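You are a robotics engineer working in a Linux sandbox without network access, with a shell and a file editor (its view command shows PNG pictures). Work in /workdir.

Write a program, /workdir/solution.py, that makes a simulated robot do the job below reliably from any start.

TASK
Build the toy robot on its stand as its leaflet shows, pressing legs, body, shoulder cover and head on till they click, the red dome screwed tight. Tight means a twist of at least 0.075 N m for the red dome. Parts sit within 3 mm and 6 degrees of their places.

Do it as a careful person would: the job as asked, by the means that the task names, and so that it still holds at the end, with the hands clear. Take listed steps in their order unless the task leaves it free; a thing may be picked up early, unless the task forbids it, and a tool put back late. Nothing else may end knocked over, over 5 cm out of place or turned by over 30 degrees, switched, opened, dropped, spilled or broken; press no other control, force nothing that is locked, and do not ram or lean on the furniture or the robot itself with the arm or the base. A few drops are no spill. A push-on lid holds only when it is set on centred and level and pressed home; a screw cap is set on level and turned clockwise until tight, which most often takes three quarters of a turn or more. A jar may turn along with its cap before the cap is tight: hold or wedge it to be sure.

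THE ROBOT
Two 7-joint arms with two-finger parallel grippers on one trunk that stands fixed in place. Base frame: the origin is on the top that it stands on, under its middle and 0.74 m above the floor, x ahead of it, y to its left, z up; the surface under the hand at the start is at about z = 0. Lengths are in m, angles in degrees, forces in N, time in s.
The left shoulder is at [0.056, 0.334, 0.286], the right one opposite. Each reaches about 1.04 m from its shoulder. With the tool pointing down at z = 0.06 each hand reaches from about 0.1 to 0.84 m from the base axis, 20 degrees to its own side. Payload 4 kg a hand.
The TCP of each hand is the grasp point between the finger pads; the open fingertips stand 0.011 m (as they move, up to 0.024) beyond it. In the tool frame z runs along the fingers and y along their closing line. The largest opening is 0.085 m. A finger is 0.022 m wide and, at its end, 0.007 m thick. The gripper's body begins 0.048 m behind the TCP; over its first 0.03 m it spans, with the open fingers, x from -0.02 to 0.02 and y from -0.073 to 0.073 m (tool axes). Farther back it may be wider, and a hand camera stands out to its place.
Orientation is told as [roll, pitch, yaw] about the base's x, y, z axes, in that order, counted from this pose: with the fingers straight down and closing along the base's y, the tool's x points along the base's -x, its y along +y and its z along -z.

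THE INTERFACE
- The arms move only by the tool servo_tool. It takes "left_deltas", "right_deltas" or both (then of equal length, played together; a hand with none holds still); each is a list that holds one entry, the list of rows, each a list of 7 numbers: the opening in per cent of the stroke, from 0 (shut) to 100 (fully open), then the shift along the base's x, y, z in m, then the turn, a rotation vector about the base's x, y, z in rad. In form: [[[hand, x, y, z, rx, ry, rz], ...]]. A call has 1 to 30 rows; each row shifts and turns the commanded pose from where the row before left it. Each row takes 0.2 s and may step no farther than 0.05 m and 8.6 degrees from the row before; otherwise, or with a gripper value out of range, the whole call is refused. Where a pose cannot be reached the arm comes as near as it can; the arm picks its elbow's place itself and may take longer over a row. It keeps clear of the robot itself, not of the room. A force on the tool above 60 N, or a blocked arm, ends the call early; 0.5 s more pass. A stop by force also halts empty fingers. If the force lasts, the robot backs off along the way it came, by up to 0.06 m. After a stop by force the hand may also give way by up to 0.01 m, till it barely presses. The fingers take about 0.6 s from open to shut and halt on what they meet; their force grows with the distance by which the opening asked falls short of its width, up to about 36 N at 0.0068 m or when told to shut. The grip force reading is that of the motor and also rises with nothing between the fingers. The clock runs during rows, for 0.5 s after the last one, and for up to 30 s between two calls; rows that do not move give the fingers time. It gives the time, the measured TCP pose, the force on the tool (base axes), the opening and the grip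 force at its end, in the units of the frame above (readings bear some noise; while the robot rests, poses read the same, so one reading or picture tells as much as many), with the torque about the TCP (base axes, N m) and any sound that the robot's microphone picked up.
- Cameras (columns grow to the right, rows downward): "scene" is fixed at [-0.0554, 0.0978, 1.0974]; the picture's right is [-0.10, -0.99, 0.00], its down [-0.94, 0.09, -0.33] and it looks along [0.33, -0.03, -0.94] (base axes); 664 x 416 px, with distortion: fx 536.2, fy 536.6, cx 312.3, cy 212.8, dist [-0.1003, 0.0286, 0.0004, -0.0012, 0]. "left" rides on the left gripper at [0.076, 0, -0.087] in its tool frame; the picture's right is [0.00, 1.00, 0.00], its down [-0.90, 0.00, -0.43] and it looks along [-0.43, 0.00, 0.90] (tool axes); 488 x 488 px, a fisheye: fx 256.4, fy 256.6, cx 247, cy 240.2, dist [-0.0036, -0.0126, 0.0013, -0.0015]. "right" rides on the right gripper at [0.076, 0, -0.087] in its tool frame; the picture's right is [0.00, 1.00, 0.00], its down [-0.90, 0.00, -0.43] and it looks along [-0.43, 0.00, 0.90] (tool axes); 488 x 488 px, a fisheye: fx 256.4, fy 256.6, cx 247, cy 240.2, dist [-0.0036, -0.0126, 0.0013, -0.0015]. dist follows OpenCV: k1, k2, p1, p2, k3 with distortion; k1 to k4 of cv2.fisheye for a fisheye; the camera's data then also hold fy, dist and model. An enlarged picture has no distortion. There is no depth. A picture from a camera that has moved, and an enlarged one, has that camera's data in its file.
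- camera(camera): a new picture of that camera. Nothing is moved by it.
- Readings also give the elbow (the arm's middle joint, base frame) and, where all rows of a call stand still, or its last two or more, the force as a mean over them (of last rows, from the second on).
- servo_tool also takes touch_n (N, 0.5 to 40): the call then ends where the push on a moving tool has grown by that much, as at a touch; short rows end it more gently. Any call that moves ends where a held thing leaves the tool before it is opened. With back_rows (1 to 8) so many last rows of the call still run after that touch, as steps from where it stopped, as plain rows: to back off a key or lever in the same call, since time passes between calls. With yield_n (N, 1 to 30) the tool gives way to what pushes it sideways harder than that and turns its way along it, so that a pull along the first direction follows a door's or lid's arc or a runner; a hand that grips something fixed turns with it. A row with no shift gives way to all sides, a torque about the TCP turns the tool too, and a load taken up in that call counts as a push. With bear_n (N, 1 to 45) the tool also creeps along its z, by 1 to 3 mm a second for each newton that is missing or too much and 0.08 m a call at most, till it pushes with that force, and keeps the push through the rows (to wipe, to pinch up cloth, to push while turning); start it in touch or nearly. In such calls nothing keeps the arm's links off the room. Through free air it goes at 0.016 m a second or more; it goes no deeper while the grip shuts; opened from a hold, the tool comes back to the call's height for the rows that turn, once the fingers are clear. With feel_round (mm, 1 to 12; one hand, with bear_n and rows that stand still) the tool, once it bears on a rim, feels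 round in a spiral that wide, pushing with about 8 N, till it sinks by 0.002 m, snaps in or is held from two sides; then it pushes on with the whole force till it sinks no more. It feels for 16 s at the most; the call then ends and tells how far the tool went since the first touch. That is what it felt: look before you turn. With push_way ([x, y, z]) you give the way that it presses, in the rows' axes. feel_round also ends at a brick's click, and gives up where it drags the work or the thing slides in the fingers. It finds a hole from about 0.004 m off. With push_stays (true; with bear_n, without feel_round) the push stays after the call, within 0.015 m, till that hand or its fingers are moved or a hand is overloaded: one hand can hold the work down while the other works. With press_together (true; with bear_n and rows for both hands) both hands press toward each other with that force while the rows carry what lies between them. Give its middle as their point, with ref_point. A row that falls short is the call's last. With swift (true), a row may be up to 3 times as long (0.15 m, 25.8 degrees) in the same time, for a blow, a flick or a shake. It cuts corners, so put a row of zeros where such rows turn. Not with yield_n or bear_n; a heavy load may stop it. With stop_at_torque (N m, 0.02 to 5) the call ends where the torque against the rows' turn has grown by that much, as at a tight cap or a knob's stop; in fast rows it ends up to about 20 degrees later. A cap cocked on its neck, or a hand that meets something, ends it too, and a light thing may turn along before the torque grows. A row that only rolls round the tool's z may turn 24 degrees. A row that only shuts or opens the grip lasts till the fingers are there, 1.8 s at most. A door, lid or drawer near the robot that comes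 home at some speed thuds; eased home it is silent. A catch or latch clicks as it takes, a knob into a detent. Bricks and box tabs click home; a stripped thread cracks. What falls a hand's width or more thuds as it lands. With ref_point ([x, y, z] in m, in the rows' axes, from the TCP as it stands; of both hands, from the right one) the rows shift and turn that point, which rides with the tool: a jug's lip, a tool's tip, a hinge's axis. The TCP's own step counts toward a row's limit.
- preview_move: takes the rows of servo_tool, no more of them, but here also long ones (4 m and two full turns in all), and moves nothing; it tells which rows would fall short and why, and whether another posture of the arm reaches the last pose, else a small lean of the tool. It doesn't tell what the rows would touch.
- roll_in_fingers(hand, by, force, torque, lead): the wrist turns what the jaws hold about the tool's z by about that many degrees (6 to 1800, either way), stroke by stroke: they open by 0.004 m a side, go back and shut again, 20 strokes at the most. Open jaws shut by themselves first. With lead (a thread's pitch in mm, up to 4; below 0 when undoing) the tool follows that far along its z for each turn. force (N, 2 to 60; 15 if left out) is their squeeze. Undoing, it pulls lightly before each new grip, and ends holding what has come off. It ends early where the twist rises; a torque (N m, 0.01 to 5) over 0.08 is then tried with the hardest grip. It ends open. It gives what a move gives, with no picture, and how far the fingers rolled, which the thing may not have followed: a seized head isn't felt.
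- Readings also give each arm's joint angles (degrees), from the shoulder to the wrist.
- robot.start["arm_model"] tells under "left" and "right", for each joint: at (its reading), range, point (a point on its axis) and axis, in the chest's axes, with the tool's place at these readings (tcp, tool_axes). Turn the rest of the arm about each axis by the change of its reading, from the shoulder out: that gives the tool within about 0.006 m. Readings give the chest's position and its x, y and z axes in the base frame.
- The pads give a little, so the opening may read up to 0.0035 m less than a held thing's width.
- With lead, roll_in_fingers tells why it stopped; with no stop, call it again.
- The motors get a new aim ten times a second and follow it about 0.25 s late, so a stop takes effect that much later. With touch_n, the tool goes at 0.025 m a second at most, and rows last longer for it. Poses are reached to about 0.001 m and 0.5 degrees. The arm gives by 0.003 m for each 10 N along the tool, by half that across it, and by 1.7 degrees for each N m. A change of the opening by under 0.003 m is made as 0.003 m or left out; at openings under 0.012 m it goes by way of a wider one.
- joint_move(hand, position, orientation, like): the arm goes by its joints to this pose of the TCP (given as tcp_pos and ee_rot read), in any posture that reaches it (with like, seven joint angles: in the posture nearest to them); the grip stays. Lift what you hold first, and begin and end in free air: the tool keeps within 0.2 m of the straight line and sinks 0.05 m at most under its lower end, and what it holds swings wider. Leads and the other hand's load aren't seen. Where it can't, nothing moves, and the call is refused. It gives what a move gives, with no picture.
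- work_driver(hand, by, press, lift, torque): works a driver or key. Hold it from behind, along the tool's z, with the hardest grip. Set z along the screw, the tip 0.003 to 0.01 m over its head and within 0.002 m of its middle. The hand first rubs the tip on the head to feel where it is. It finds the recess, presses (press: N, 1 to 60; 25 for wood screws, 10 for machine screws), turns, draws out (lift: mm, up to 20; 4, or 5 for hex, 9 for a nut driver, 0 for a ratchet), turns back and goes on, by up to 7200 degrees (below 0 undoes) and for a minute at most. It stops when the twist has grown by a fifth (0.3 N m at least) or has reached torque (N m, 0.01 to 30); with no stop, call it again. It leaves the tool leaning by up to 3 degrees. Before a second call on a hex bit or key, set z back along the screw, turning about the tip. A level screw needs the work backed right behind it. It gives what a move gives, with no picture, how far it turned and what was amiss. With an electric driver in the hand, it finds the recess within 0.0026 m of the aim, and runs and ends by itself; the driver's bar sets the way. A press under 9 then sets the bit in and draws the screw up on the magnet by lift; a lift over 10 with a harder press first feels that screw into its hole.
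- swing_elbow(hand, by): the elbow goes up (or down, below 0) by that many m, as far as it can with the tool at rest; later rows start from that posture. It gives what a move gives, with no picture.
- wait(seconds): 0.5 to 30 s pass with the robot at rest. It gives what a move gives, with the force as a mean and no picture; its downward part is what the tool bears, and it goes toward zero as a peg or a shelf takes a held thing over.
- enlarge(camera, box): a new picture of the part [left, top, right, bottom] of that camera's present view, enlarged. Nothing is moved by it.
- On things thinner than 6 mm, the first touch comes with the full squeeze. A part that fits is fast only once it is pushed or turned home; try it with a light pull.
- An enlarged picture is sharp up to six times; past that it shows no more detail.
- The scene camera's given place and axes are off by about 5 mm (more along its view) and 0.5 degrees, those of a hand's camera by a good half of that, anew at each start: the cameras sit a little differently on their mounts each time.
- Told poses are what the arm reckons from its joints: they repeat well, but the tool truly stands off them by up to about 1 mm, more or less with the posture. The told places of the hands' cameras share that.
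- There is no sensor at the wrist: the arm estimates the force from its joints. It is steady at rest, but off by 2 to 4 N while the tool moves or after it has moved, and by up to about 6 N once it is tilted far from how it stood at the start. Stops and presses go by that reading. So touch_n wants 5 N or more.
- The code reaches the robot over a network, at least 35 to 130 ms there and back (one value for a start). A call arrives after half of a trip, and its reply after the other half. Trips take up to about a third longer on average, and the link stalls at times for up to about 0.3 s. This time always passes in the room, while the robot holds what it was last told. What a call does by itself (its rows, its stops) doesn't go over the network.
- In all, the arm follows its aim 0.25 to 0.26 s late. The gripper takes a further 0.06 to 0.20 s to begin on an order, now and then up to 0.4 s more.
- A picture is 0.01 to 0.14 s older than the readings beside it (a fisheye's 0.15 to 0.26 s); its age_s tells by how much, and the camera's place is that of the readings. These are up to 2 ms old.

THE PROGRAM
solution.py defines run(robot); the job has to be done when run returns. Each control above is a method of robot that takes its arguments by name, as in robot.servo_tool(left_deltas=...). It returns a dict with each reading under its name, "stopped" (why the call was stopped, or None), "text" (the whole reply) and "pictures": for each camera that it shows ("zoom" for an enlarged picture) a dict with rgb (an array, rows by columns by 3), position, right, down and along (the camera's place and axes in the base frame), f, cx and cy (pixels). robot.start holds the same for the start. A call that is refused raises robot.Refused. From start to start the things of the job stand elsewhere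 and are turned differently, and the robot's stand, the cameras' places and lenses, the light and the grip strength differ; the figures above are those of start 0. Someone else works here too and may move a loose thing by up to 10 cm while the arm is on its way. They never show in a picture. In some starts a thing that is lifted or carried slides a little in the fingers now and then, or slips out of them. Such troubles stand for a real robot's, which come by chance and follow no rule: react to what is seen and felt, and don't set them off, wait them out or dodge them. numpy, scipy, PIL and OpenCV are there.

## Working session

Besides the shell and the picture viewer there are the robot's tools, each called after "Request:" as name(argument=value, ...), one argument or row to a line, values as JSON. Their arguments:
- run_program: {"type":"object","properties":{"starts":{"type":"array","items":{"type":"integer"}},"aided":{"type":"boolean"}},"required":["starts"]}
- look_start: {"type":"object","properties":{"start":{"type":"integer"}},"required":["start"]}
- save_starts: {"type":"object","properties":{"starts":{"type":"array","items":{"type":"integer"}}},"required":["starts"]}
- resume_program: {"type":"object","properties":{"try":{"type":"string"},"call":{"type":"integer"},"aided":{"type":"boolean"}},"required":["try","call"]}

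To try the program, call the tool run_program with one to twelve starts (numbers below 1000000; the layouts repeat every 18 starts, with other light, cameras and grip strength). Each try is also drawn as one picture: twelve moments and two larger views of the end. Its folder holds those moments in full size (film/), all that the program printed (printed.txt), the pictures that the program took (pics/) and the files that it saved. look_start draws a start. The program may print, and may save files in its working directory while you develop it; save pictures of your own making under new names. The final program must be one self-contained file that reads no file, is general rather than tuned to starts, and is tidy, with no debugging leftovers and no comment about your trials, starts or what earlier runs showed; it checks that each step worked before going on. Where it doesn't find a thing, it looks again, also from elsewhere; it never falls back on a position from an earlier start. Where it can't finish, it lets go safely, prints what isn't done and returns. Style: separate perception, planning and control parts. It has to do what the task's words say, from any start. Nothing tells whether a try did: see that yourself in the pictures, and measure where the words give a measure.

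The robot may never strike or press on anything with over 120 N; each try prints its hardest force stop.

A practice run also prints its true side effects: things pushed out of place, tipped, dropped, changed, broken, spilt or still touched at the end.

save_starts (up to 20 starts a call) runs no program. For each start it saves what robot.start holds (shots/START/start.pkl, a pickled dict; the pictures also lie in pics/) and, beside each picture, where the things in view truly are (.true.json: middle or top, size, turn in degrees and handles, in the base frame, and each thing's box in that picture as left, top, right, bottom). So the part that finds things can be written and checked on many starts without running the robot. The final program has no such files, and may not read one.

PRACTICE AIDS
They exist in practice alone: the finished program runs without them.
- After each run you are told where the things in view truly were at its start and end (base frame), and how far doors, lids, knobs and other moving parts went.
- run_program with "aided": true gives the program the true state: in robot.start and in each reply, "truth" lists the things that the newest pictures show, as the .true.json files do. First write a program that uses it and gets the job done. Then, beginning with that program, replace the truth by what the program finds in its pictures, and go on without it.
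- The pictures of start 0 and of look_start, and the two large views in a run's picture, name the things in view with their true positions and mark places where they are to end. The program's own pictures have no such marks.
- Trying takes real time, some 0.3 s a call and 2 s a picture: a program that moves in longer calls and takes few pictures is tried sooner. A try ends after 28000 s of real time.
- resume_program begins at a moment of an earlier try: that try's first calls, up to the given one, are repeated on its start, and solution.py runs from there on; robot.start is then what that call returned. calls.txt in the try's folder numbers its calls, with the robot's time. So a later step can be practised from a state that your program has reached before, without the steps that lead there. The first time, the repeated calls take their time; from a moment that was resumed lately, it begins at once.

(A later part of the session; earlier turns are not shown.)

```bash
cd /workdir/dev; cat e_plan.py c_track.py b_models.py x_hooks.py
```

```text
# ======================================================================================================================
# Planning: how a part gets from where it lies to its seat
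# ======================================================================================================================

ROOM = Boxes.join([TABLE, WALL_AND_SHELF, SIDE_WALL, MAST])
PARKING = {'left': np.radians([-70, 21, 0, 81, 0, 78, -90]), 'right': np.radians([-42, 8, 0, 108, 0, 64, 48])}
VIEWING = (turn(EZ, np.arange(0.0, 360, 30))[:, None] @ turn(EX, np.array([0.0, -20, 20]))[:, None, None]
           @ turn(EY, np.array([0.0, -20, 20, -40]))[:, None, None, None]).reshape(-1, 3, 3) @ TOOL_DOWN
UNSEEN_HEIGHTS = ((0.0, 0.11), (0.49, 0.2), (0.54, 0.3))
STANDOFF, HOVER, REGRASP = 0.07, 0.04, 2.2


class Bench:
    """What stands on the table, and the corners of the part of it that has been looked over."""

    def __init__(self):
        self.things, self.cloths = [], NOTHING
        self.low = self.high = np.zeros(2)

    def of_kind(self, kind):
        return [thing for thing in self.things if thing.kind == kind]

    def others(self, *without):
        return [thing for thing in self.things if thing not in without]

    def obstacles(self, *without):
        sides = [(-1.5, self.low[1] - 0.06), (self.high[1] + 0.06, 1.5)] if self.of_kind('leaflet') else [(-1.5, 1.5)]
        unseen = Boxes.spanning(*[(x, 0.7, *side, 0.0, z) for side in sides for x, z in UNSEEN_HEIGHTS])
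        return Boxes.join([ROOM, unseen, self.cloths, boxes_of(self.others(*without))])

    def free_spots(self, part, count=24):
        """The level spots with the most room for a part."""
        spots = lattice((0.12, self.low[1] + 0.05), (0.46, self.high[1] - 0.05), 0.015).reshape(-1, 3)
        ring = 0.5 * part.shape.size * turn(EZ, np.arange(0.0, 360, 45)) @ EX
        heights = top_heights(spots[:, None] + ring, plates_of(self.things))
        spots = (spots + heights[:, :1] * EZ)[np.ptp(heights, axis=1) < MM]
        room = Boxes.join([solids_of(self.others(part)), self.cloths]).distances(spots + 0.015 * EZ).min(1)
        worth = np.where(room > 0.5 * part.shape.size + 0.004, np.minimum(room, 0.08), -np.inf)
        worth, kept = worth - 0.03 * np.linalg.norm(spots - part.middle, axis=1), []
        while len(kept) < count and np.isfinite(worth).any():
            kept.append(spots[worth.argmax()])
            worth[np.linalg.norm(spots - kept[-1], axis=1) < 0.04] = -np.inf
        return np.reshape(kept, (-1, 3))


class Seat:
    """A place for a part on its hosts; a part that sits on two lies in line with them."""

    def __init__(self, joint, place, hosts):
        self.joint, self.place, self.hosts = joint, place, hosts

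    @property
    def pose(self):
        poses = np.array([host.pose @ self.place for host in self.hosts])
        across = poses[0, :3, 0] if len(poses) == 1 else poses[1, :3, 3] - poses[0, :3, 3]
        across = across * np.sign(across @ poses[0, :3, 0])
        return pose(turn(EZ, heading(across)), poses[:, :3, 3].mean(0))

    def taken(self, kind, bench, *without):
        """Whether a part of this kind sits there."""
        peg = carry(self.pose, [self.joint.peg])[0]
        return any(np.linalg.norm((carry(thing.pose, [self.joint.peg])[0] - peg)[:2]) < 0.006
                   for thing in bench.of_kind(kind) if thing not in without)


def seats_on(kind, joint, hosts):
    groups = [hosts] if kind == 'hip' else [[host] for host in hosts]
    return [Seat(joint, place, group) for group in groups for place in joint.places]


@functools.cache
def jaw_boxes(width):
    """The room that the fingers take as they close on a thing of this width."""
    wide = finger_boxes(width + PLAY)
    return Boxes.join([finger_boxes(width)[:2], wide[:4], wide[4:].grown(1.5 * MM)])


def penalty(gaps, least, ample):
    return np.where(gaps < least, np.inf, ramp(gaps, ample, least))


def hand_costs(tools, widths, obstacles, strict=1.0):
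    """What it costs to have the hand at each tool pose, for its tilt and for tight room."""
    tilts, widths = slant(-tools[..., :3, 2]), np.broadcast_to(widths, tools.shape[:-2])
    costs = np.where((tilts < 95) & (tools[..., 2, 3] > 0), (tilts / 55) ** 2, np.inf)
    for width in np.unique(widths):
        chosen = np.isfinite(costs) & (widths == width)
        costs[chosen] += penalty(jaw_boxes(width).at(tools[chosen]).gap(obstacles, 0.005), 0.0015 * strict, 0.005)
    chosen = np.isfinite(costs)
    costs[chosen] += penalty(PALM.at(tools[chosen]).gap(obstacles, 0.016), 0.002 + 0.004 * strict, 0.016)
    return costs


class Arm:
    """One arm as the planner sees it, with the other one parked."""

    def __init__(self, side, chains):
        other = next(name for name in chains if name != side)
        self.side, self.chain = side, chains[side]
        self.partner = chains[other].boxes(PARKING[other])

    def postures(self, tools, obstacles):
        """The postures that reach the tool poses with the arm clear: the index of the pose, the posture, its cost."""
        index, q, awkward = self.chain.postures(tools)
        costs = 1.5 * awkward + penalty(self.chain.room(q, Boxes.join([obstacles, self.partner])), 0.008, 0.03)
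        costs += penalty(PALM.at(tools).gap(Boxes.join([self.partner, self.chain.column.grown(0.015)])), 0.005, 0.02)[index]
        keep = costs < 3.0
        return index[keep], q[keep], costs[keep]

    def costs(self, tools):
        index, _, costs = self.postures(tools, ROOM)
        least = np.full(len(tools), np.inf)
        np.minimum.at(least, index, costs)
        return least

    def viewpoint(self, thing, bearing, distance, obstacles, others, near):
        """The cost and the posture for a good look down at a thing from about this bearing."""
        swing, steep, farther = (v.ravel() for v in np.meshgrid([0, -25, 25, -50, 50], [36, 24, 48, 10], [1, 1.3, 1.7]))
        sights = -turn(EZ, 1.0 * bearing + swing) @ turn(EY, 1.0 * steep) @ EZ
        eyes = thing.middle - sights * distance * farther[:, None]
        probes = thing.middle + 0.6 * (thing.hull - thing.middle)
        hidden = np.array([others.hide(probes[probes[:, 2] >= thing.middle[2]], eye).mean() for eye in eyes])
        seen = sights @ (VIEWING @ CAMERA_AXES)
        x, y = np.moveaxis(seen[..., :2] / np.maximum(seen[..., 2:], 0.01), -1, 0)
        costs = (np.abs(swing) / 30 + np.abs(steep - 36) / 18 + 2 * (farther - 1) + 4 * hidden
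                 + slant(-VIEWING[:, None, :, 2]) / 50 + np.where((np.abs(x) < 0.3) & (-0.5 < y) & (y < 0.22), 0, np.inf))
        order = np.argsort(costs, axis=None)[:np.isfinite(costs).sum()]
        for batch in np.array_split(order, len(order) // 120):
            turned, eye = np.unravel_index(batch, costs.shape)
            tools = pose(VIEWING[turned], eyes[eye] - VIEWING[turned] @ CAMERA_PLACE)
            clear = hand_boxes(STROKE).at(tools).gap(Boxes.join([obstacles, self.partner]), 0.03) > 0.022
            index, postures, awkward = self.postures(tools[clear], obstacles)
            totals = costs.ravel()[batch[clear][index]] + awkward + 0.25 * np.abs(postures - near).max(1)
            if (awkward < 1.2).any():
                return totals.min(), postures[totals.argmin()]
        return np.inf, None

    def entrance(self, tool, shifts, hand, obstacles, near):
        """The posture at the first shift of the tool pose, if the hand can go straight from that to each shift."""
        ways = [shifted(tool, np.linspace(0, 1, 8)[1:, None] * shift) for shift in shifts]
        if hand.at(np.concatenate(ways)).gap(Boxes.join([obstacles, self.partner, self.chain.column]), 0.002).min() < 0.0:
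            return None
        _, postures, costs = self.postures(tool[None], obstacles)
        for q in postures[np.argsort(costs + 0.08 * np.abs(postures - near).sum(1))][:4]:
            paths = [self.chain.follow(q, way) for way in ways]
            if all(path is not None and self.chain.room(path, obstacles).min() > 0.005 for path in paths):
                return paths[0][-1]
        return None


class Berth:
    """A pose in which a part is taken or left; `costs` rates it by arm, drop, likeness, grasp and half turn."""

    def __init__(self, shape, T, obstacles, arms, seat=None):
        self.shape, self.seat, self.onward = shape, seat, np.inf
        self.drops = np.linspace(0, seat.joint.drop, 1 + int(seat.joint.drop / 0.0066)) if seat else np.zeros(1)
        self.poses = shifted(T @ shape.likenesses(), self.drops[:, None, None] * EZ)
        grasps = grasps_of(shape)
        tools = self.poses[:, :, None, None] @ (grasps.tools[:, None] @ HALF_TURN)
        costs = hand_costs(tools, grasps.widths[:, None], obstacles)
        costs += self.surcharges(grasps.tools, grasps.centres, grasps.spreads)[..., None]
        widths = np.broadcast_to(grasps.widths[:, None], costs.shape)
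        for rise in (0.015, 0.035, 0.06) if arms[0] else ():
            free = np.isfinite(costs)
            costs[free] += np.where(hand_costs(shifted(tools[free], rise * EZ), widths[free], obstacles, 0.0) < np.inf, 0, np.inf)
        self.costs = np.array([costs + self.arm_costs(arm, tools, costs, grasps.groups) if arm else costs + 0.3
                               for arm in arms])

    def surcharges(self, holds, centres, spreads):
        """What a drop costs, and a hold that a push into the seat would twist; the dome is held from straight above."""
        poses = self.poses[:, :, None]
        if self.seat is None:
            return np.zeros(poses.shape[:2] + spreads.shape)
        R = poses[..., :3, :3]
        levers = (R @ centres[..., None] + poses[..., :3, 3:])[..., 0] - carry(self.seat.pose, [self.seat.joint.peg])
        twists = np.abs((np.cross(levers, EZ) * (R @ holds[:, :3, 1:2])[..., 0]).sum(-1))
        costs = 0.3 * twists / spreads + 50 * self.drops[:, None, None]
        if self.shape is SHAPES['dome']:
            costs += np.where((slant(-holds[:, :3, 2]) < 6) & (np.linalg.norm(holds[:, :2, 3], axis=1) < 0.002), 0, np.inf)
        return costs

    @staticmethod
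    def arm_costs(arm, tools, costs, groups):
        """The arm's costs, worked out once for all holds that turn the tool alike."""
        _, likeness, grasp, half = np.indices(costs.shape, sparse=True)
        keys = np.broadcast_to((likeness * (groups.max() + 1) + groups[grasp]) * 2 + half, costs.shape)
        order = np.argsort(costs, axis=None)[:np.isfinite(costs).sum()]
        used, first = np.unique(keys.ravel()[order], return_index=True)
        table = np.full(keys.max() + 1, np.inf)
        table[used] = arm.costs(tools.reshape(-1, 4, 4)[order[first]])
        return table[keys]

    def leaving(self):
        return self.costs.min((1, 2))

    def taking(self):
        return self.costs[:, 0].min(1) + grasps_of(self.shape).flaws[:, None]


class Pick(NamedTuple):
    """How to take a part: its pose, the tool's pose in it and the posture from which the hand goes in."""
    arm: Arm
    pose: np.ndarray
    grasp: int
    hold: np.ndarray
    posture: np.ndarray


class Placing(NamedTuple):
    """Where to leave a part: the seat if any, its pose there, how far above that it is let go, the posture over it."""
    seat: Seat
    pose: np.ndarray
    drop: float
    posture: np.ndarray


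class Itinerary:
    """The cheapest ways of a part to one of the seats, by way of a holder or the table where it needs another grip."""

    def __init__(self, bench, arms, part, seats, regrasp):
        self.bench, self.arms, self.part, self.grasps = bench, arms, part, grasps_of(part.shape)
        self.obstacles, shape = bench.obstacles(part), part.shape
        self.goals = [Berth(shape, seat.pose, self.obstacles, arms, seat) for seat in seats]
        holder = HOLDERS.get(part.kind)
        holders = seats_on(part.kind, holder, bench.of_kind(holder.host)) if holder else []
        self.stops = [Berth(shape, seat.pose, self.obstacles, arms, seat) for seat in holders
                      if not seat.taken(part.kind, bench, part) and self.fits(seat)]
        self.stops += [Berth(shape, T, TABLE, [None]) for T, margin in shape.rests
                       if margin > 20 and (shape.turns or T[2, 2] > 0.99)]
        for goal in self.goals:
            goal.onward = 0.0
        for _ in range(3):
            self.remaining = functools.reduce(np.minimum, [b.leaving + b.onward for b in self.goals + self.stops])
            for stop in self.stops:
                stop.onward = regrasp + (stop.taking + self.remaining).min()

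    def fits(self, seat):
        others = Boxes.join([boxes_of(self.bench.others(self.part, *seat.hosts)), self.bench.cloths])
        return self.part.shape.boxes.at(seat.pose).gap(others) > 0.002

    def pick(self, postures, active):
        """The best way to take the part from the arms' postures, favouring the active arm; None if there is none."""
        start = Berth(self.part.shape, self.part.pose, self.obstacles, self.arms)
        totals = start.costs[:, 0] + (self.grasps.flaws[:, None] + self.remaining)[:, None]
        totals += np.array([0.4 * (arm.side != active) for arm in self.arms])[:, None, None, None]
        for _ in range(40):
            if not np.isfinite(totals).any():
                break
            side, likeness, grasp, half = np.unravel_index(totals.argmin(), totals.shape)
            arm, T, hold = self.arms[side], start.poses[0, likeness], self.grasps.tools[grasp] @ HALF_TURN[half]
            tool, hand = T @ hold, Boxes.join([jaw_boxes(self.grasps.widths[grasp]), PALM])
            shifts = [-STANDOFF * tool[:3, 2], STANDOFF * EZ]
            posture = arm.entrance(tool, shifts, hand, self.obstacles, postures[arm.side])
            placing = posture is not None and self.placing(arm, grasp, hold, posture, 1.0, totals.min())
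            if placing:
                loaded = Boxes.join([hand, self.part.shape.boxes.at(inverse(hold))])
                if Router(arm.chain, Boxes.join([self.obstacles, arm.partner]), loaded, [posture, placing.posture]).route():
                    return Pick(arm, T, grasp, hold, posture)
            totals[side, likeness, self.grasps.groups == self.grasps.groups[grasp], half] += 0.5
            totals[side, likeness, grasp, half] = np.inf
        return None

    def placing(self, arm, grasp, hold, near, strict=0.0, budget=np.inf):
        """The best place to leave the part that the arm holds so; None if there is none within the budget."""
        grasps, options = self.grasps, []
        for berth in self.goals + self.stops:
            costs = hand_costs(berth.poses @ hold, grasps.widths[grasp], self.obstacles if berth.seat else TABLE, strict)
            costs += berth.surcharges(hold[None], grasps.centres[[grasp]], grasps.spreads[[grasp]])[..., 0]
            if berth.seat:
                costs += arm.costs((berth.poses @ hold).reshape(-1, 4, 4)).reshape(costs.shape)
            options += [(cost + berth.onward, berth, index) for index, cost in np.ndenumerate(costs)
                        if cost + berth.onward < budget and (berth.seat or cost == costs.min())]
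        for _, berth, (drop, likeness) in sorted(options, key=lambda option: option[0])[:8]:
            T, drop = berth.poses[0, likeness], berth.drops[drop]
            for T in [T] if berth.seat else self.on_table(berth, T, arm, grasp, hold, strict):
                tool, hand = shifted(T, drop * EZ) @ hold, Boxes.join([jaw_boxes(grasps.widths[grasp]), PALM])
                shifts = [(HOVER + (berth.seat.joint.entry - drop if berth.seat else 0)) * EZ, -STANDOFF * tool[:3, 2]]
                posture = arm.entrance(tool, shifts, hand.grown((strict - 1) * MM), self.obstacles, near)
                if posture is not None:
                    return Placing(berth.seat, T, drop, posture)
        return None

    def on_table(self, berth, rest, arm, grasp, hold, strict):
        """Poses on free spots in which the part can be left so and then be taken with a better grip."""
        grasps = self.grasps
        moves = pose(turn(EZ, np.arange(0.0, 360, 30)), self.bench.free_spots(self.part)[:, None]).reshape(-1, 4, 4)
        costs = hand_costs(moves @ rest @ hold, grasps.widths[grasp], self.obstacles, strict)
        moves, costs = moves[np.argsort(costs)[:120]], np.sort(costs)[:120]
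        costs += arm.costs(moves @ rest @ hold)
        totals = berth.costs[:, 0] + (grasps.flaws[:, None] + self.remaining)[:, None]
        ceiling, onward = totals.min() + 2.0, np.full(len(moves), np.inf)
        for _ in range(6):
            side, likeness, then, half = best = np.unravel_index(totals.argmin(), totals.shape)
            if totals[best] < ceiling:
                tools = moves @ berth.poses[0, likeness] @ grasps.tools[then] @ HALF_TURN[half]
                onward = np.minimum(onward, hand_costs(tools, grasps.widths[then], self.obstacles)
                                    + self.arms[side].costs(tools) + totals[best] - berth.costs[0, 0][best[1:]])
            totals[side, :, grasps.groups == grasps.groups[then]] = np.inf
        order = np.argsort(costs + onward)[:4]
        return moves[order[np.isfinite(costs + onward)[order]]] @ rest


# ======================================================================================================================
# Perception: keeping track of things that have been found
# ======================================================================================================================

def sure(thing):
    return thing.share > SURE.get(thing.kind, 0.45)


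def refit(thing, views, others, prior, spread=0.002):
    """The thing where the views show it, near where it is believed to be."""
    blockers = boxes_of(others)
    T = fit(thing.shape, thing.pose, views, blockers, spread, prior)[0]
    return Thing(thing.kind, T, evidence(thing.shape, T, views, blockers)[0])


def reconsider(thing, views, others):
    """The best fit of the thing and of the poses that look like its own."""
    def weight(option):
        return evidence(option.shape, option.pose, views, boxes_of(others))[1]

    poses = lookalikes(thing.shape, thing.pose)
    poses = poses[poses[:, 2, 2] > 0.99] if thing.kind in FURNISHINGS else poses
    return max((refit(Thing(thing.kind, T), views, others, resting(thing.kind), 0.003) for T in poses), key=weight)


def in_fingers(thing, tool, view, others):
    """The held thing where the view shows it; it can only have slid and turned between the pads."""
    axes, centre = tool[:3, :3], tool[:3, 3]
    prior, sight = belief(0.001, (0.3, 2.0, 0.3), axes), unit(thing.middle - view.eye)
    prior[:3, :3] += np.outer(sight, sight) / (0.05 * MM) ** 2
    found = refit(thing, [view], others, prior)
    if found.share < 0.55 or apart(thing.shape, found.pose, thing.pose) > 0.0015:
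        slides = np.stack(np.meshgrid(np.arange(-12, 13), 0, np.arange(-12, 13)), -1).reshape(-1, 3) * MM @ axes.T
        R = turn(axes[:, 1], np.arange(-30.0, 31, 3))[:, None]
        T = pose(R, centre + slides - R @ centre).reshape(-1, 4, 4) @ thing.pose
        for each in distinct(thing.shape, T[np.argsort(-resemblance(thing.shape, T, [view]))[:300]], 4, 0.003, 4):
            prior = belief((0.003, 0.001, 0.003), (0.3, 5.0, 0.3), axes)
            rival = refit(Thing(thing.kind, each), [view], others, prior, 0.0015)
            found = rival if rival.share > found.share + 0.1 else found
    return found


def holder(x, y, size, top, hole=None, circular=False):
    """A wooden holder on a board, with the hole in its top."""
    pieces = [block(around(x, size[0]), around(y, size[1]), (9, top), WOOD, 0.3)]
    return pieces + ([mark(EZ, around(x, hole[0]), around(y, hole[1]), (top, top), circular=circular)] if hole else [])


SIDES = (-1, 1)
SHAPES = {
    'stand': Shape(block(150, 110, (0, 18), DARK), *[mark(EZ, around(s * 25, 33.2), 57.2, (18, 18)) for s in SIDES],
                   mark(-EY, 80, (-55, -55), (3, 15), YELLOW), step=3.0),
    'foot': Shape(block(32, 56, (0, 9), RED, 0.8), block(32, (-8, 26), (9, 24), RED),
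                  block(30, (-26, -9), (6, 15), RED, 2.5), mark(EZ, 13.2, around(8, 13.2), (24, 24))),
    'leg': Shape(block(21, 21, (11, 51), GREY, 1.5), block(12, 12, (0, 11), GREY, 1.0), post(10, (51, 62), GREY, 0.8),
                 *[block(22, 22, around(z, 2), DARK, 0.3) for z in (26, 31, 36)], turns=4),
    'hip': Shape(block(78, 34, (0, 18), RED, 0.8), block(30, 16, (18, 28), RED, 0.8),
                 *[mark(-EZ, around(s * 25, 11), 11, (0, 0), circular=True) for s in SIDES], turns=2),
    'body': Shape(block(70, 50, (0, 62), BLUE, 0.3), block(12, (-17.6, -10.4), (62, 70), BLUE, 0.8),
                  *[block((s * 35, s * 53), 22, (30, 50), BLUE) for s in SIDES],
                  *[block((s * 22.5, s * 25.5), (-31, -25), (10, 38), BLUE, 0.3) for s in SIDES],
                  *[block((s * 18.5, s * 22.5), (-31, -29), (10, 38), BLUE, 0.3) for s in SIDES],
                  block(51, (-31, -25), (7, 10), BLUE, 0.3),
                  *[mark(EZ, around(s * 45.2, 8.8), 9.2, (50, 50)) for s in SIDES],
                  *[mark(EZ, around(s * 17.5, 15), around(7, 15), (62, 62), circular=True) for s in SIDES],
                  mark(-EZ, 31, 17, (0, 0)), step=2.5),
    'battery': Shape(post(14, (0, 36), GREEN), post(14, (36, 48.5), ANY), post(5.5, (48.5, 50), ANY), step=1.5,
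                     turns=0),
    'panel': Shape(block(44, (-3, 0), (0, 50), YELLOW, 0.8), block(28, (-18, -3), (29, 49), DARK, 1.0)),
    'cover': Shape(block(70, 50, (0, 20), BLUE, 0.3), block(14, 14, (20, 42), GREY, 0.8),
                   mark(-EY, 40, (-25, -25), (5, 15), YELLOW), step=2.5),
    'arm': Shape(block(16, 16, (18, 72), GREY, 1.5), block((-10, 24), 21, (72, 90), RED, 2.5),
                 block(around(17, 8), 8, (58, 72), RED, 0.8), block(12, 24, (13.5, 18), RED, 1.0),
                 *[block(12, (s * 7.5, s * 12), (0, 13.5), RED, 1.0) for s in SIDES],
                 *[block(17, 17, around(z, 1.6), DARK, 0.3) for z in (41, 46)]),
    'collar': Shape(post(36, (0, 10), YELLOW, 0.2), mark(EZ, 21, 21, (10, 10), circular=True),
                    mark(-EZ, 21, 21, (0, 0), circular=True), turns=0, reversible=True),
    'head': Shape(block(56, 42, (0, 40), GREY, 0.8), post(5, (40, 48.5), ANY, 0.8),
                  *[mark(EZ, around(s * 21.7, 6), 6, (40, 40), circular=True) for s in SIDES],
                  *[mark(-EY, around(s * 12, 12), (-21, -21), around(24.7, 12), YELLOW, True) for s in SIDES],
                  mark(-EY, 28, (-21, -21), (6.3, 13.4)), step=2.5),
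    'dome': Shape(post(22, (0, 12.5), RED, 2.0), post(20.6, (2, 24.4), RED, 10.0), step=1.5, turns=0),
    'antenna': Shape(post(8, (10, 42), YELLOW), post(5, (0, 10), YELLOW), post(12, (42, 52), YELLOW, 3.5), step=1.5,
                     turns=0),
    'board': Shape(block(230, 260, (0, 9), WOOD, 0.3), step=4.0, turns=2),
    'slot board': Shape(block(230, 260, (0, 9), WOOD, 0.3), *holder(-75, 70, (18, 60), 26.5, (3.8, 45.4)),
                        *[p for y in (-100, -40) for p in holder(10, y, (28, 28), 23, (13.2, 13.2))],
                        *[p for y in (55, 105) for p in holder(-5, y, (26, 26), 26, (15.2, 15.2), True)], step=4.0),
    'post board': Shape(block(230, 260, (0, 9), WOOD, 0.3), *holder(85, 70, (18, 18), 23), *holder(50, 0, (18, 18), 23),
                        *[p for x in (0, 80) for p in holder(x, -81.4, (21.6, 16), 89.4, (9, 9))], step=4.0),
    'leaflet': Shape(block(418, (0, 4), (0, 296), GREY, 0.3),
                     *[mark(-EY, around(x, 79), (0, 0), (6.3, 92)) for x in range(-160, 161, 80)], step=8.0),
}
# Things that stand level on the table: their pose when unturned, their usual turn and how far that may be off.
FURNISHINGS = {'board': (pose(), 0, 10), 'post board': None, 'slot board': None, 'stand': (pose(), 0, 180),
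               'leaflet': (pose(turn(EX, -30.0), (0, 0, 0.007)), -90, 8)}
COUNTS = {'body': 1, 'cover': 1, 'hip': 1, 'foot': 2, 'panel': 1, 'collar': 1, 'antenna': 2, 'head': 1, 'arm': 2,
          'dome': 1, 'battery': 2, 'leg': 2}


class Joint(NamedTuple):
    """Where parts of a kind sit on their host, how deep they enter it, how far they may slide home by themselves."""
    host: str
    places: list
    entry: float
    drop: float = 0.0
    clicks: bool = False
    peg: tuple = (0.0, 0.0, 0.0)


def at(x, y, z, degrees=0.0):
    return pose(turn(EZ, degrees), MM * np.array([x, y, z]))


ARM_PEG = (17 * MM, 0.0, 58 * MM)
LEAFLET = {
    'foot': Joint('stand', [at(s * 25, 0, 12) for s in SIDES], 6 * MM),
    'leg': Joint('foot', [at(0, 8, 13)], 11 * MM, clicks=True),
    'hip': Joint('leg', [at(0, 0, 51)], 11 * MM),
    'body': Joint('hip', [at(0, 0, 18)], 10 * MM, clicks=True),
    'battery': Joint('body', [at(s * 17.5, 7, 26) for s in SIDES], 36 * MM, 7 * MM),
    'panel': Joint('body', [at(0, -25.5, 10)], 28 * MM, 20 * MM),
    'cover': Joint('body', [at(0, 0, 62)], 8 * MM, clicks=True),
    'arm': Joint('body', [at(-62.2, 0, -22), at(62.2, 0, -22, 180.0)], 14 * MM, peg=ARM_PEG),
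    'collar': Joint('cover', [at(0, 0, 20)], 22 * MM, 14 * MM),
    'head': Joint('cover', [at(0, 0, 30)], 12 * MM, clicks=True),
    'dome': Joint('head', [at(0, 0, 40)], 8.5 * MM),
    'antenna': Joint('head', [at(s * 21.7, 0, 30) for s in SIDES], 10 * MM),
}
HOLDERS = {
    'arm': Joint('post board', [at(x, -81.4 - s * 17, 17.4, s * 90.0) for x in (0, 80) for s in SIDES], 14 * MM,
                 peg=ARM_PEG),
    'panel': Joint('slot board', [at(-75 + s * 1.5, 70, 10, -s * 90.0) for s in SIDES], 16.5 * MM, 8 * MM),
}


# ---- development only
import pickle, time, os, traceback
np.set_printoptions(precision=2, suppress=True, linewidth=200)
cv2.setNumThreads(1)
DEV = dict(calls=0, n=0, t=0.0, truth=[])
def note(*a): print(f"[{DEV['calls']} {DEV['t']:.0f}s]", *a, flush=True)
_call = Hand.call
def counted(self, control, **a):
    r = _call(self, control, **a); DEV['calls'] += 1; DEV['t'] = r.get('t', DEV['t'])
    if r.get('truth'): DEV['truth'] = r['truth']
    if 'heard' in r['text']: note('SOUND', [l for l in r['text'].split('\n') if 'heard' in l], r.get('heard'))
    if r.get('stopped') and 'touch_n' not in a: note('STOPPED', r['stopped'])
    return r
Hand.call = counted
def raw(v): return dict(rgb=cv2.imencode('.png', v.rgb)[1], told=v.told, f=v.f, centre=v.centre, offset=v.mount.offset, cast=v.mount.cast, sag=v.sag, hand=(v.hand.frames, v.hand.halves))
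def snap(tag, views, things, others=()):
    DEV['n'] += 1
    pickle.dump(dict(views=[raw(v) for v in views], things=[(t.kind, t.pose) for t in things], others=[(t.kind, t.pose) for t in others], truth=DEV['truth']), open(f"v{DEV['n']:03d}_{tag}.pkl", 'wb'))
    return DEV['n']
def delta(a, b, axes=np.eye(3)):
    s = step_between(a.pose, b.pose, a.middle); return f'{s[:3] @ axes * 1000} {np.degrees(s[3:] @ axes)} share {b.share:.2f}'
def offtruth(t):
    c = [x for x in DEV['truth'] if t.kind in x['name']]
    if not c: return ''
    x = min(c, key=lambda x: np.linalg.norm(t.middle - x['centre'])); return f" truth-est {(np.array(x['centre']) - t.middle) * 1000} tilt {x['tilt']} yaw {x['yaw']}"
def hook(what, s, *a):
    b = s.bench
    if what == 'survey':
        note('survey', snap('survey', a[0] + a[1], b.things), ' '.join(f'{t.kind[:4]}:{t.share * 100:.0f}' for t in b.things), *[np.r_[h.mount.offset[:3, 3] * 1000, np.degrees(rotvec(h.mount.offset[:3, :3]))] for h in s.crew.hands.values()])
    elif what == 'leaflet':
        note('leaflet', snap('leaflet', a[0], b.of_kind('leaflet')), [(t.pose[:3, 3].round(3), t.share) for t in b.of_kind('leaflet')])
    elif what == 'step':
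        note('=====', a[0], f'cpu {time.process_time():.0f}')
        pickle.dump(dict(things=[(t.kind, t.pose, t.share) for t in b.things], cloths=(b.cloths.frames, b.cloths.halves), low=b.low, high=b.high, active=s.crew.active, n=DEV['n'], calls=DEV['calls'],
                         fitted={k: [b.things.index(t) for t in v] for k, v in s.fitted.items()}, hands={k: (h.mount.offset, h.mount.cast, h.opening, h.lens) for k, h in s.crew.hands.items()}), open(f"state_{DEV['calls']}.pkl", 'wb'))
    elif what in ('examine', 'take', 'host', 'seated'):
        part, found, views = a[:3]
        extra = f" {a[3].arm.side} tilt {slant(-(a[3].pose @ a[3].hold)[:3, 2]):.0f} w {a[4] * 1000:.0f}" if what == 'take' else ''
        note(what, part.kind, snap(what, views, [found], b.others(part)), len(views), delta(part, found) + offtruth(found) + extra)
    elif what == 'hold':
        hand, found, view = a
        note(what, found.kind, snap(what, [view], [found], b.others(hand.load)), delta(hand.load, found, hand.tool[:3, :3]) + offtruth(found))
    elif what == 'placing':
        note(what, 'table' if a[1].seat is None else a[1].seat.joint.host, a[1].pose[:3, 3] * 1000, f'drop {a[1].drop * 1000:.0f} tilt {slant(-a[0].tool[:3, 2]):.0f}')
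_init = Builder.__init__
def resumed(self, robot):
    if not RESUME: return _init(self, robot)
    s = pickle.load(open(RESUME, 'rb'))
    robot.start.setdefault('arm_model', pickle.load(open('/workdir/shots/0/start.pkl', 'rb'))['arm_model'])
    robot.start['pictures'] = {k: v[3] for k, v in s['hands'].items()}
    _init(self, robot); b = self.bench
    b.things = [Thing(*x) for x in s['things']]; b.cloths = Boxes(*s['cloths']); b.low, b.high = s['low'], s['high']
    self.crew.active, DEV['n'], DEV['calls'] = s['active'], s['n'], s['calls']
    self.fitted = {k: [b.things[i] for i in v] for k, v in s['fitted'].items()}
    for k, h in self.crew.hands.items(): h.mount.offset, h.mount.cast, h.opening = s['hands'][k][:3]; h.mount.doubt = 0.0005
Builder.__init__ = resumed
```

```bash
cd /workdir/dev; cat c_fit.py; sed -n 1,140p c_search.py; cat mk.sh lg.sh
```

```text
# ======================================================================================================================
# Perception: pictures, and the fitting of shapes to their edges
# ======================================================================================================================

class Mount:
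    """Where a hand camera truly sits, in the frame of its told place, and the colour cast of its pictures."""

    def __init__(self):
        self.offset, self.doubt, self.cast = np.eye(4), 0.004, np.ones(3, np.float32)


class View:
    """An enlarged picture of a hand camera with the hand that hides a part of it."""

    def __init__(self, picture, mount, hand):
        self.rgb, self.mount, self.hand = np.ascontiguousarray(picture['rgb']), mount, hand
        axes = np.array([picture['right'], picture['down'], picture['along']]).T
        self.told = pose(Rotation.from_matrix(axes).as_matrix(), picture['position'])
        self.f, self.centre = picture['f'], np.array([picture['cx'], picture['cy']])
        self.size = np.array(self.rgb.shape[1::-1])
        self.sag, self.cache = np.eye(4), {}

    @property
    def camera(self):
        return self.told @ self.mount.offset @ self.sag

    @property
    def eye(self):
        return self.camera[:3, 3]

    def project(self, points):
        """The pixels and depths of points."""
        camera = self.camera
        local = (points - camera[:3, 3]) @ camera[:3, :3]
        depth = np.maximum(local[..., 2], 1e-4)
        return self.centre + self.f * local[..., :2] / depth[..., None], depth

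    def rays(self, pixels):
        local = np.concatenate([(pixels - self.centre) / self.f, np.ones(pixels.shape[:-1] + (1,))], -1)
        return local @ self.camera[:3, :3].T

    def contains(self, pixels, border=2):
        return ((pixels > border) & (pixels < self.size - 1 - border)).all(-1)

    def blocked(self, points, blockers):
        """Which points the hand or other boxes hide."""
        return Boxes.join([self.hand, blockers.grown(-0.6 * MM)]).hide(points, self.eye)

    def tones(self, blur):
        if blur not in self.cache:
            self.cache[blur] = tones_of(self.rgb, blur)
        return self.cache[blur]

    def chart(self):
        return Chart(self)


def tones_of(rgb, blur):
    """Lightness and two colour differences on a scale that favours neither light nor shade."""
    level = np.log(cv2.GaussianBlur(rgb.astype(np.float32), (0, 0), blur) + 30)
    return cv2.transform(level, np.float32([[0.35, 0.45, 0.2], [0.7, -0.7, 0], [0.3, 0.3, -0.6]]))


def colour_cast(views):
    """The tint of the table top, which fills most of the views."""
    pixels = np.concatenate([view.rgb[::8, ::8].reshape(-1, 3) for view in views]).astype(np.float32) + 1
    tints = pixels / pixels.mean(1, keepdims=True)
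    return np.median(tints[(np.abs(tints - 1).max(1) < 0.2) & (pixels.mean(1) > 90)], 0)


def stitch(pictures, corner, side):
    """Joins pictures that were taken from one place into one of a square window of the image plane."""
    f = np.mean([picture['f'] for picture in pictures])
    size, centre = (int(f * side),) * 2, -f * corner
    total, count = np.zeros(size + (3,), np.float32), np.full(size + (1,), 1e-6, np.float32)
    for picture in pictures:
        scale = f / picture['f']
        warp = np.c_[scale * np.eye(2), centre - scale * np.array([picture['cx'], picture['cy']])]
        depth = cv2.distanceTransform(np.pad(np.ones(picture['rgb'].shape[:2], np.uint8), 1), cv2.DIST_L1, 3)
        weight = cv2.warpAffine(depth[1:-1, 1:-1], warp, size)[..., None]
        total += weight * cv2.warpAffine(picture['rgb'], warp, size, flags=cv2.INTER_CUBIC,
                                         borderMode=cv2.BORDER_REPLICATE)
        count += weight
    return dict(pictures[-1], rgb=(total / count + 0.5).astype(np.uint8), f=f, cx=centre[0], cy=centre[1])


def sample(image, pixels):
    """Bilinear samples of an image at pixels (n, m, 2)."""
    return cv2.remap(image, np.ascontiguousarray(pixels, np.float32), None, cv2.INTER_LINEAR,
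                     borderMode=cv2.BORDER_REPLICATE)


class Outline:
    """The edge points of a shape that a view shows when the shape has the pose T."""

    def __init__(self, shape, T, view, blockers):
        e = shape.edges
        index, local, out = shape.silhouette(carry(inverse(T), [view.eye])[0])
        points = carry(T, local)
        pixels, depth = view.project(points)
        ahead = view.project(points + 1e-4 * e['tangent'][index] @ T[:3, :3].T)[0] - pixels
        length = np.linalg.norm(ahead, axis=1) * depth / view.f / 1e-4
        shown = view.contains(pixels) & (length > 0.25)
        if shown.any():
            shown[shown] = ~view.blocked(points[shown], blockers)
        self.view, self.index = view, index[shown]
        self.local, self.points = local[shown], points[shown]
        self.pixels, self.depth = pixels[shown], depth[shown]
        self.normals = unit(ahead[shown]) @ np.array([[0, 1], [-1, 0]])
        self.outward = np.sign((out[shown] @ T[:3, :3].T * self.pulls()).sum(1))
        self.vague = np.where(self.outward, 0.0, 0.6 * e['radius'][self.index])
        self.colours = e['colour'][self.index]
        self.weight = np.minimum(length[shown], 1)

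    def __len__(self):
        return len(self.index)

    def steps(self, reach):
        """The strength of steps in tone across each edge point, out to so many pixels, and where they lie."""
        blur = 0.8 if reach < 9 else 1.6
        offsets = np.arange(-int(reach / blur) - 2, int(reach / blur) + 3) * blur
        across = self.pixels[:, None] + offsets[:, None] * self.normals[:, None]
        along = 1.8 * blur * self.normals[:, None, ::-1] * (1, -1)
        before, level, after = (sample(self.view.tones(blur), across + k * along) for k in (-1, 0, 1))
        level = (before + level + after) / 3
        strength = np.linalg.norm(level[:, 2:] - level[:, :-2], axis=2)
        return np.maximum(strength - 0.5 * np.linalg.norm(after - before, axis=2)[:, 1:-1], 0), offsets[1:-1]

    def match(self, spread):
        """For each edge point the distance to the likeliest edge within about the spread (m), and its quality."""
        scale = self.view.f / np.median(self.depth)
        sigma = np.maximum(np.hypot(spread, self.vague) * scale, 0.9)[:, None]
        strength, offsets = self.steps(min(2.5 * sigma.max(), 45))
        left, middle, right = strength[:, :-2], strength[:, 1:-1], strength[:, 2:]
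        peak = (middle > left) & (middle >= right)
        places = offsets[1:-1] + (offsets[1] - offsets[0]) * np.where(
            peak, 0.5 * (right - left) / np.maximum(2 * middle - left - right, 1e-9), 0)
        quality = np.maximum(middle - 0.012, 0)
        quality = peak * quality / (quality + 0.04) * np.exp(-0.5 * (places / sigma) ** 2)
        if spread > 0.0008:
            quality *= 0.3 + 0.7 * self.coloured(places - (0.0015 * scale * self.outward)[:, None])
        rows, best = np.arange(len(self)), quality.argmax(1)
        return places[rows, best] * self.depth / self.view.f, quality[rows, best]

    def coloured(self, offsets):
        """How well the picture has the edge's own colour so many pixels across it; this tells it from a shadow's."""
        view, pixels = self.view, self.pixels[:, None] + offsets[..., None] * self.normals[:, None]
        return view.chart.read(BEARINGS + self.colours[:, None], view.chart.cells((pixels - view.centre) / view.f))

    def pulls(self):
        """How far each edge point moves across its edge (m at its depth) for a shift of it in the base frame."""
        lean = (self.normals * (self.pixels - self.view.centre)).sum(1) / self.view.f
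        return np.c_[self.normals, -lean] @ self.view.camera[:3, :3].T

    def equations(self, spread, centre):
        """Weighted rows for a shift and a turn about the centre, with what they should add up to."""
        miss, quality = self.match(spread)
        noise = np.sqrt((0.35 * spread) ** 2 + (0.5 * self.depth / self.view.f) ** 2 + self.vague ** 2 + 1e-4 ** 2)
        weight = np.sqrt(0.3 * quality * self.weight) / noise
        pulls = self.pulls()
        return np.c_[pulls, np.cross(self.points - centre, pulls)] * weight[:, None], miss * weight, weight


def nudged(T, step, centre):
    R = rot(step[3:])
    return pose(R, centre + step[:3] - R @ centre) @ T


def step_between(T, goal, centre):
    """The shift and the turn about the centre that take the pose T to the goal."""
    move = goal @ inverse(T)
    return np.r_[carry(move, [centre])[0] - centre, rotvec(move[:3, :3])]


def belief(shift, degrees, axes=None):
    """The information of a pose known to so many metres and degrees along the axes."""
    axes = np.eye(3) if axes is None else axes
    information = np.zeros((6, 6))
    information[:3, :3] = axes / np.square(np.ones(3) * shift) @ axes.T
    information[3:, 3:] = axes / np.square(np.radians(np.ones(3) * degrees)) @ axes.T
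    return information


def fit(shape, T, views, blockers, spread=0.003, prior=None):
    """Draws the pose T onto the edges in the views; gives the pose and the information that they hold on it."""
    start, prior = T, belief(0.01, 15.0) if prior is None else prior
    information = np.zeros((6, 6))
    for spread in np.geomspace(spread, 0.00035, 6 + int(spread / 0.0008)):
        centre = carry(T, [shape.middle])[0]
        information, pull = np.zeros((6, 6)), prior @ step_between(T, start, centre)
        for outline in (Outline(shape, T, view, blockers) for view in views):
            if len(outline) > 3:
                rows, misses, _ = outline.equations(spread, centre)
                information += rows.T @ rows
                pull += rows.T @ misses
        T = nudged(T, np.linalg.solve(information + prior, pull), centre)
    return T, information


# ======================================================================================================================
# Perception: the search for a shape's pose
# ======================================================================================================================

CHART_F, BEARINGS, UNKNOWN = 360.0, 8, 0.3
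SURE = {'battery': 0.38, 'antenna': 0.33, 'dome': 0.35}


def ramp(value, low, high):
    return np.clip((value - low) / (high - low), 0, 1)


def colour_maps(rgb):
    """For each colour, how well each pixel of a picture without colour cast agrees with it."""
    r, g, b = np.moveaxis(rgb, -1, 0)
    across, up = r - (g + b) / 2, 0.866 * (g - b)
    hue, light = np.degrees(np.arctan2(up, across)), rgb.max(-1)
    strength = np.hypot(across, up) / (light + 20)

    def band(middle, width):
        return ramp(np.abs((hue - middle + 180) % 360 - 180), width + 8, width)

    plain = ramp(strength, 0.3, 0.15)
    dull = np.maximum(plain, 0.8 * band(110, 45) * ramp(light, 110, 70))
    yellow = np.maximum(band(50, 10) * ramp(strength, 0.35, 0.55),
                        0.7 * band(48, 8) * ramp(strength, 0.12, 0.2) * ramp(light, 160, 200))
    return np.array([band(0, 14) * ramp(strength, 0.12, 0.3), band(215, 25) * ramp(strength, 0.1, 0.25),
                     yellow, band(108, 50) * ramp(strength, 0.08, 0.2), dull,
                     dull * ramp(light, 150, 100), band(36, 10) * ramp(strength, 0.15, 0.28),
                     np.full(hue.shape, 0.7)], np.float32)


def disc(radius):
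    return cv2.getStructuringElement(cv2.MORPH_ELLIPSE, (2 * int(radius) + 1,) * 2)


def cloth_map(colours, millimetre):
    """The red and yellow patches that are too broad for any part; a millimetre is so many pixels."""
    found = []
    for colour in (RED, YELLOW):
        mask = cv2.morphologyEx(np.uint8(colours[colour] > 0.72), cv2.MORPH_CLOSE, disc(4 * millimetre))
        core = np.uint8(cv2.distanceTransform(mask, cv2.DIST_L2, 3) > 28 * millimetre)
        found.append(mask * (cv2.distanceTransform(1 - core, cv2.DIST_L2, 3) < 70 * millimetre))
        labels = cv2.connectedComponents(found[-1])[1]
        found[-1] = np.isin(labels, labels[core > 0])
    return np.any(found, 0)


class Chart:
    """A view at a coarse scale, as maps of colours and of the nearness to edges of each bearing."""

    def __init__(self, view):
        scale = CHART_F / view.f
        rgb = cv2.resize(view.rgb, None, fx=scale, fy=scale, interpolation=cv2.INTER_AREA).astype(np.float32)
        self.centre, self.size = np.float32((view.centre + 0.5) * scale - 0.5), np.array(rgb.shape[1::-1])
        tones = tones_of(rgb, 0.6)
        across, down = (cv2.Sobel(tones, -1, *order, scale=0.25) for order in ((1, 0), (0, 1)))
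        steps = [np.linalg.norm(np.cos(a) * down - np.sin(a) * across, axis=2)
                 for a in np.arange(BEARINGS) * np.pi / BEARINGS]
        edges = []
        for k, step in enumerate(steps):
            step = np.maximum(step - 1.2 * steps[k - BEARINGS // 2] - 0.015, 0)
            step *= ramp(step / (cv2.dilate(step, np.ones((3, 3))) + 1e-6), 0.5, 0.9)
            near = step = step / (step + 0.06)
            for share in (0.8, 0.55, 0.3, 0.12):
                step = cv2.dilate(step, np.uint8([[0, 1, 0], [1, 1, 1], [0, 1, 0]]))
                near = np.maximum(near, share * step)
            edges.append(near)
        edges = np.maximum(np.array(edges) - 0.5 * np.min(edges, 0), 0)
        self.hidden = np.pad(np.zeros(self.size[::-1] - 2, np.uint8), 1, constant_values=1)
        self.hidden |= self.covered(view, view.hand)
        colours = colour_maps(cv2.GaussianBlur(rgb, (0, 0), 0.6) / view.mount.cast)
        maps = np.concatenate([edges, colours, [cloth_map(colours, MM * CHART_F / view.eye[2])]])
        self.maps = (255 * np.where(self.hidden, UNKNOWN, maps)).astype(np.uint8)

    def covered(self, view, boxes):
        """The cells that the boxes cover."""
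        mask = np.zeros(self.size[::-1], np.uint8)
        pixels = (view.project(boxes.corners())[0] + 0.5) * CHART_F / view.f
        for corners in np.clip(pixels, -5000, 5000).astype(np.int32).reshape(-1, 8, 2):
            cv2.fillConvexPoly(mask, cv2.convexHull(corners), 1)
        return mask

    def cells(self, plane):
        """The cells of points of the image plane."""
        u = np.clip(plane[..., 0] * CHART_F + (self.centre[0] + 0.5), 0, self.size[0] - 1).astype(np.int32)
        v = np.clip(plane[..., 1] * CHART_F + (self.centre[1] + 0.5), 0, self.size[1] - 1).astype(np.int32)
        return v * int(self.size[0]) + u

    def read(self, layer, cells):
        return self.maps.ravel()[cells + self.hidden.size * np.asarray(layer, np.int32)] * np.float32(1 / 255)


def cells_of(view, points):
    """The cells of the view's chart on which points fall, and which of them the view shows."""
    cells = view.chart.cells((view.project(points)[0] - view.centre) / view.f)
    return cells, view.chart.hidden.ravel()[cells] == 0


class Sketches:
    """A few edge points and patches of a shape for each way of looking at it."""

    COUNT, EDGES, PATCHES = 150, 64, 20

    def __init__(self, shape):
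        height, bearing = np.linspace(-1, 1, self.COUNT), np.arange(self.COUNT) * np.pi * (3 - np.sqrt(5))
        ways = np.c_[np.sqrt(1 - height ** 2)[:, None] * np.c_[np.cos(bearing), np.sin(bearing)], height]
        rows, self.ways = [], np.float32(ways.T)
        for way in ways:
            eye = shape.middle + 0.35 * way
            index, places, out = shape.silhouette(eye)
            tangents = shape.edges['tangent'][index]
            edges = self.spread(np.linalg.norm(np.cross(tangents, way), axis=1) * (0.6 + 0.4 * out.any(1)), self.EDGES)
            index, square = shape.facing(eye)
            patches = index[self.spread(square, self.PATCHES)] if len(index) else np.zeros(self.PATCHES, int)
            rows.append((places[edges], tangents[edges], shape.patches['place'][patches],
                         shape.patches['colour'][patches]))
        self.places, self.tangents, self.patches, self.colours = (np.float32(column) for column in zip(*rows))

    @staticmethod
    def spread(weights, count):
        """Picks by weight in such an order that the first few are spread evenly, too."""
        shares = (0.3 + np.arange(count) * (np.sqrt(5) - 1) / 2) % 1
        return np.searchsorted(np.cumsum(weights), shares * weights.sum())


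sketches_of = functools.cache(Sketches)


def resemblance(shape, T, views, detail=1.0, most=4):
    """How well the shape at each of the poses agrees with the edges and colours in its nearest views."""
    sketches, centres = sketches_of(shape), carry(T, [shape.middle])[:, 0]
    distances = np.array([np.where(cells_of(view, centres)[1], np.linalg.norm(centres - view.eye, axis=1), np.inf)
                          for view in views])
    used = np.isfinite(distances) & (distances <= np.sort(distances, 0)[min(most, len(views)) - 1])
    edges, patches = int(detail * Sketches.EDGES), int(detail * Sketches.PATCHES)
    total = np.zeros(len(T))
    for view, chosen in zip(views, used):
#!/bin/bash
# mk.sh [state file to resume from] [extra dev file]
cd /workdir/dev
cat a_geometry.py b_shapes.py b_models.py c_fit.py c_search.py c_track.py d_kinematics.py e_grasps.py e_plan.py f_hand.py g_crew.py h_build.py x_hooks.py $2 > ../solution.py
echo "RESUME = '$1'" >> ../solution.py
python3 -m pyflakes ../solution.py 2>/dev/null | grep -v "imported but unused"; python3 -c "compile(open('/workdir/solution.py').read(),'s','exec')"
#!/bin/bash
# lg.sh RUN [from] [to]
sed 's/stopped in row[^[]*/STOP /; s/truth-est/T/; s/  */ /g' /workdir/runs/*$1/printed.txt | cut -c1-170 | sed -n "${2:-1},${3:-9999}p"
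```

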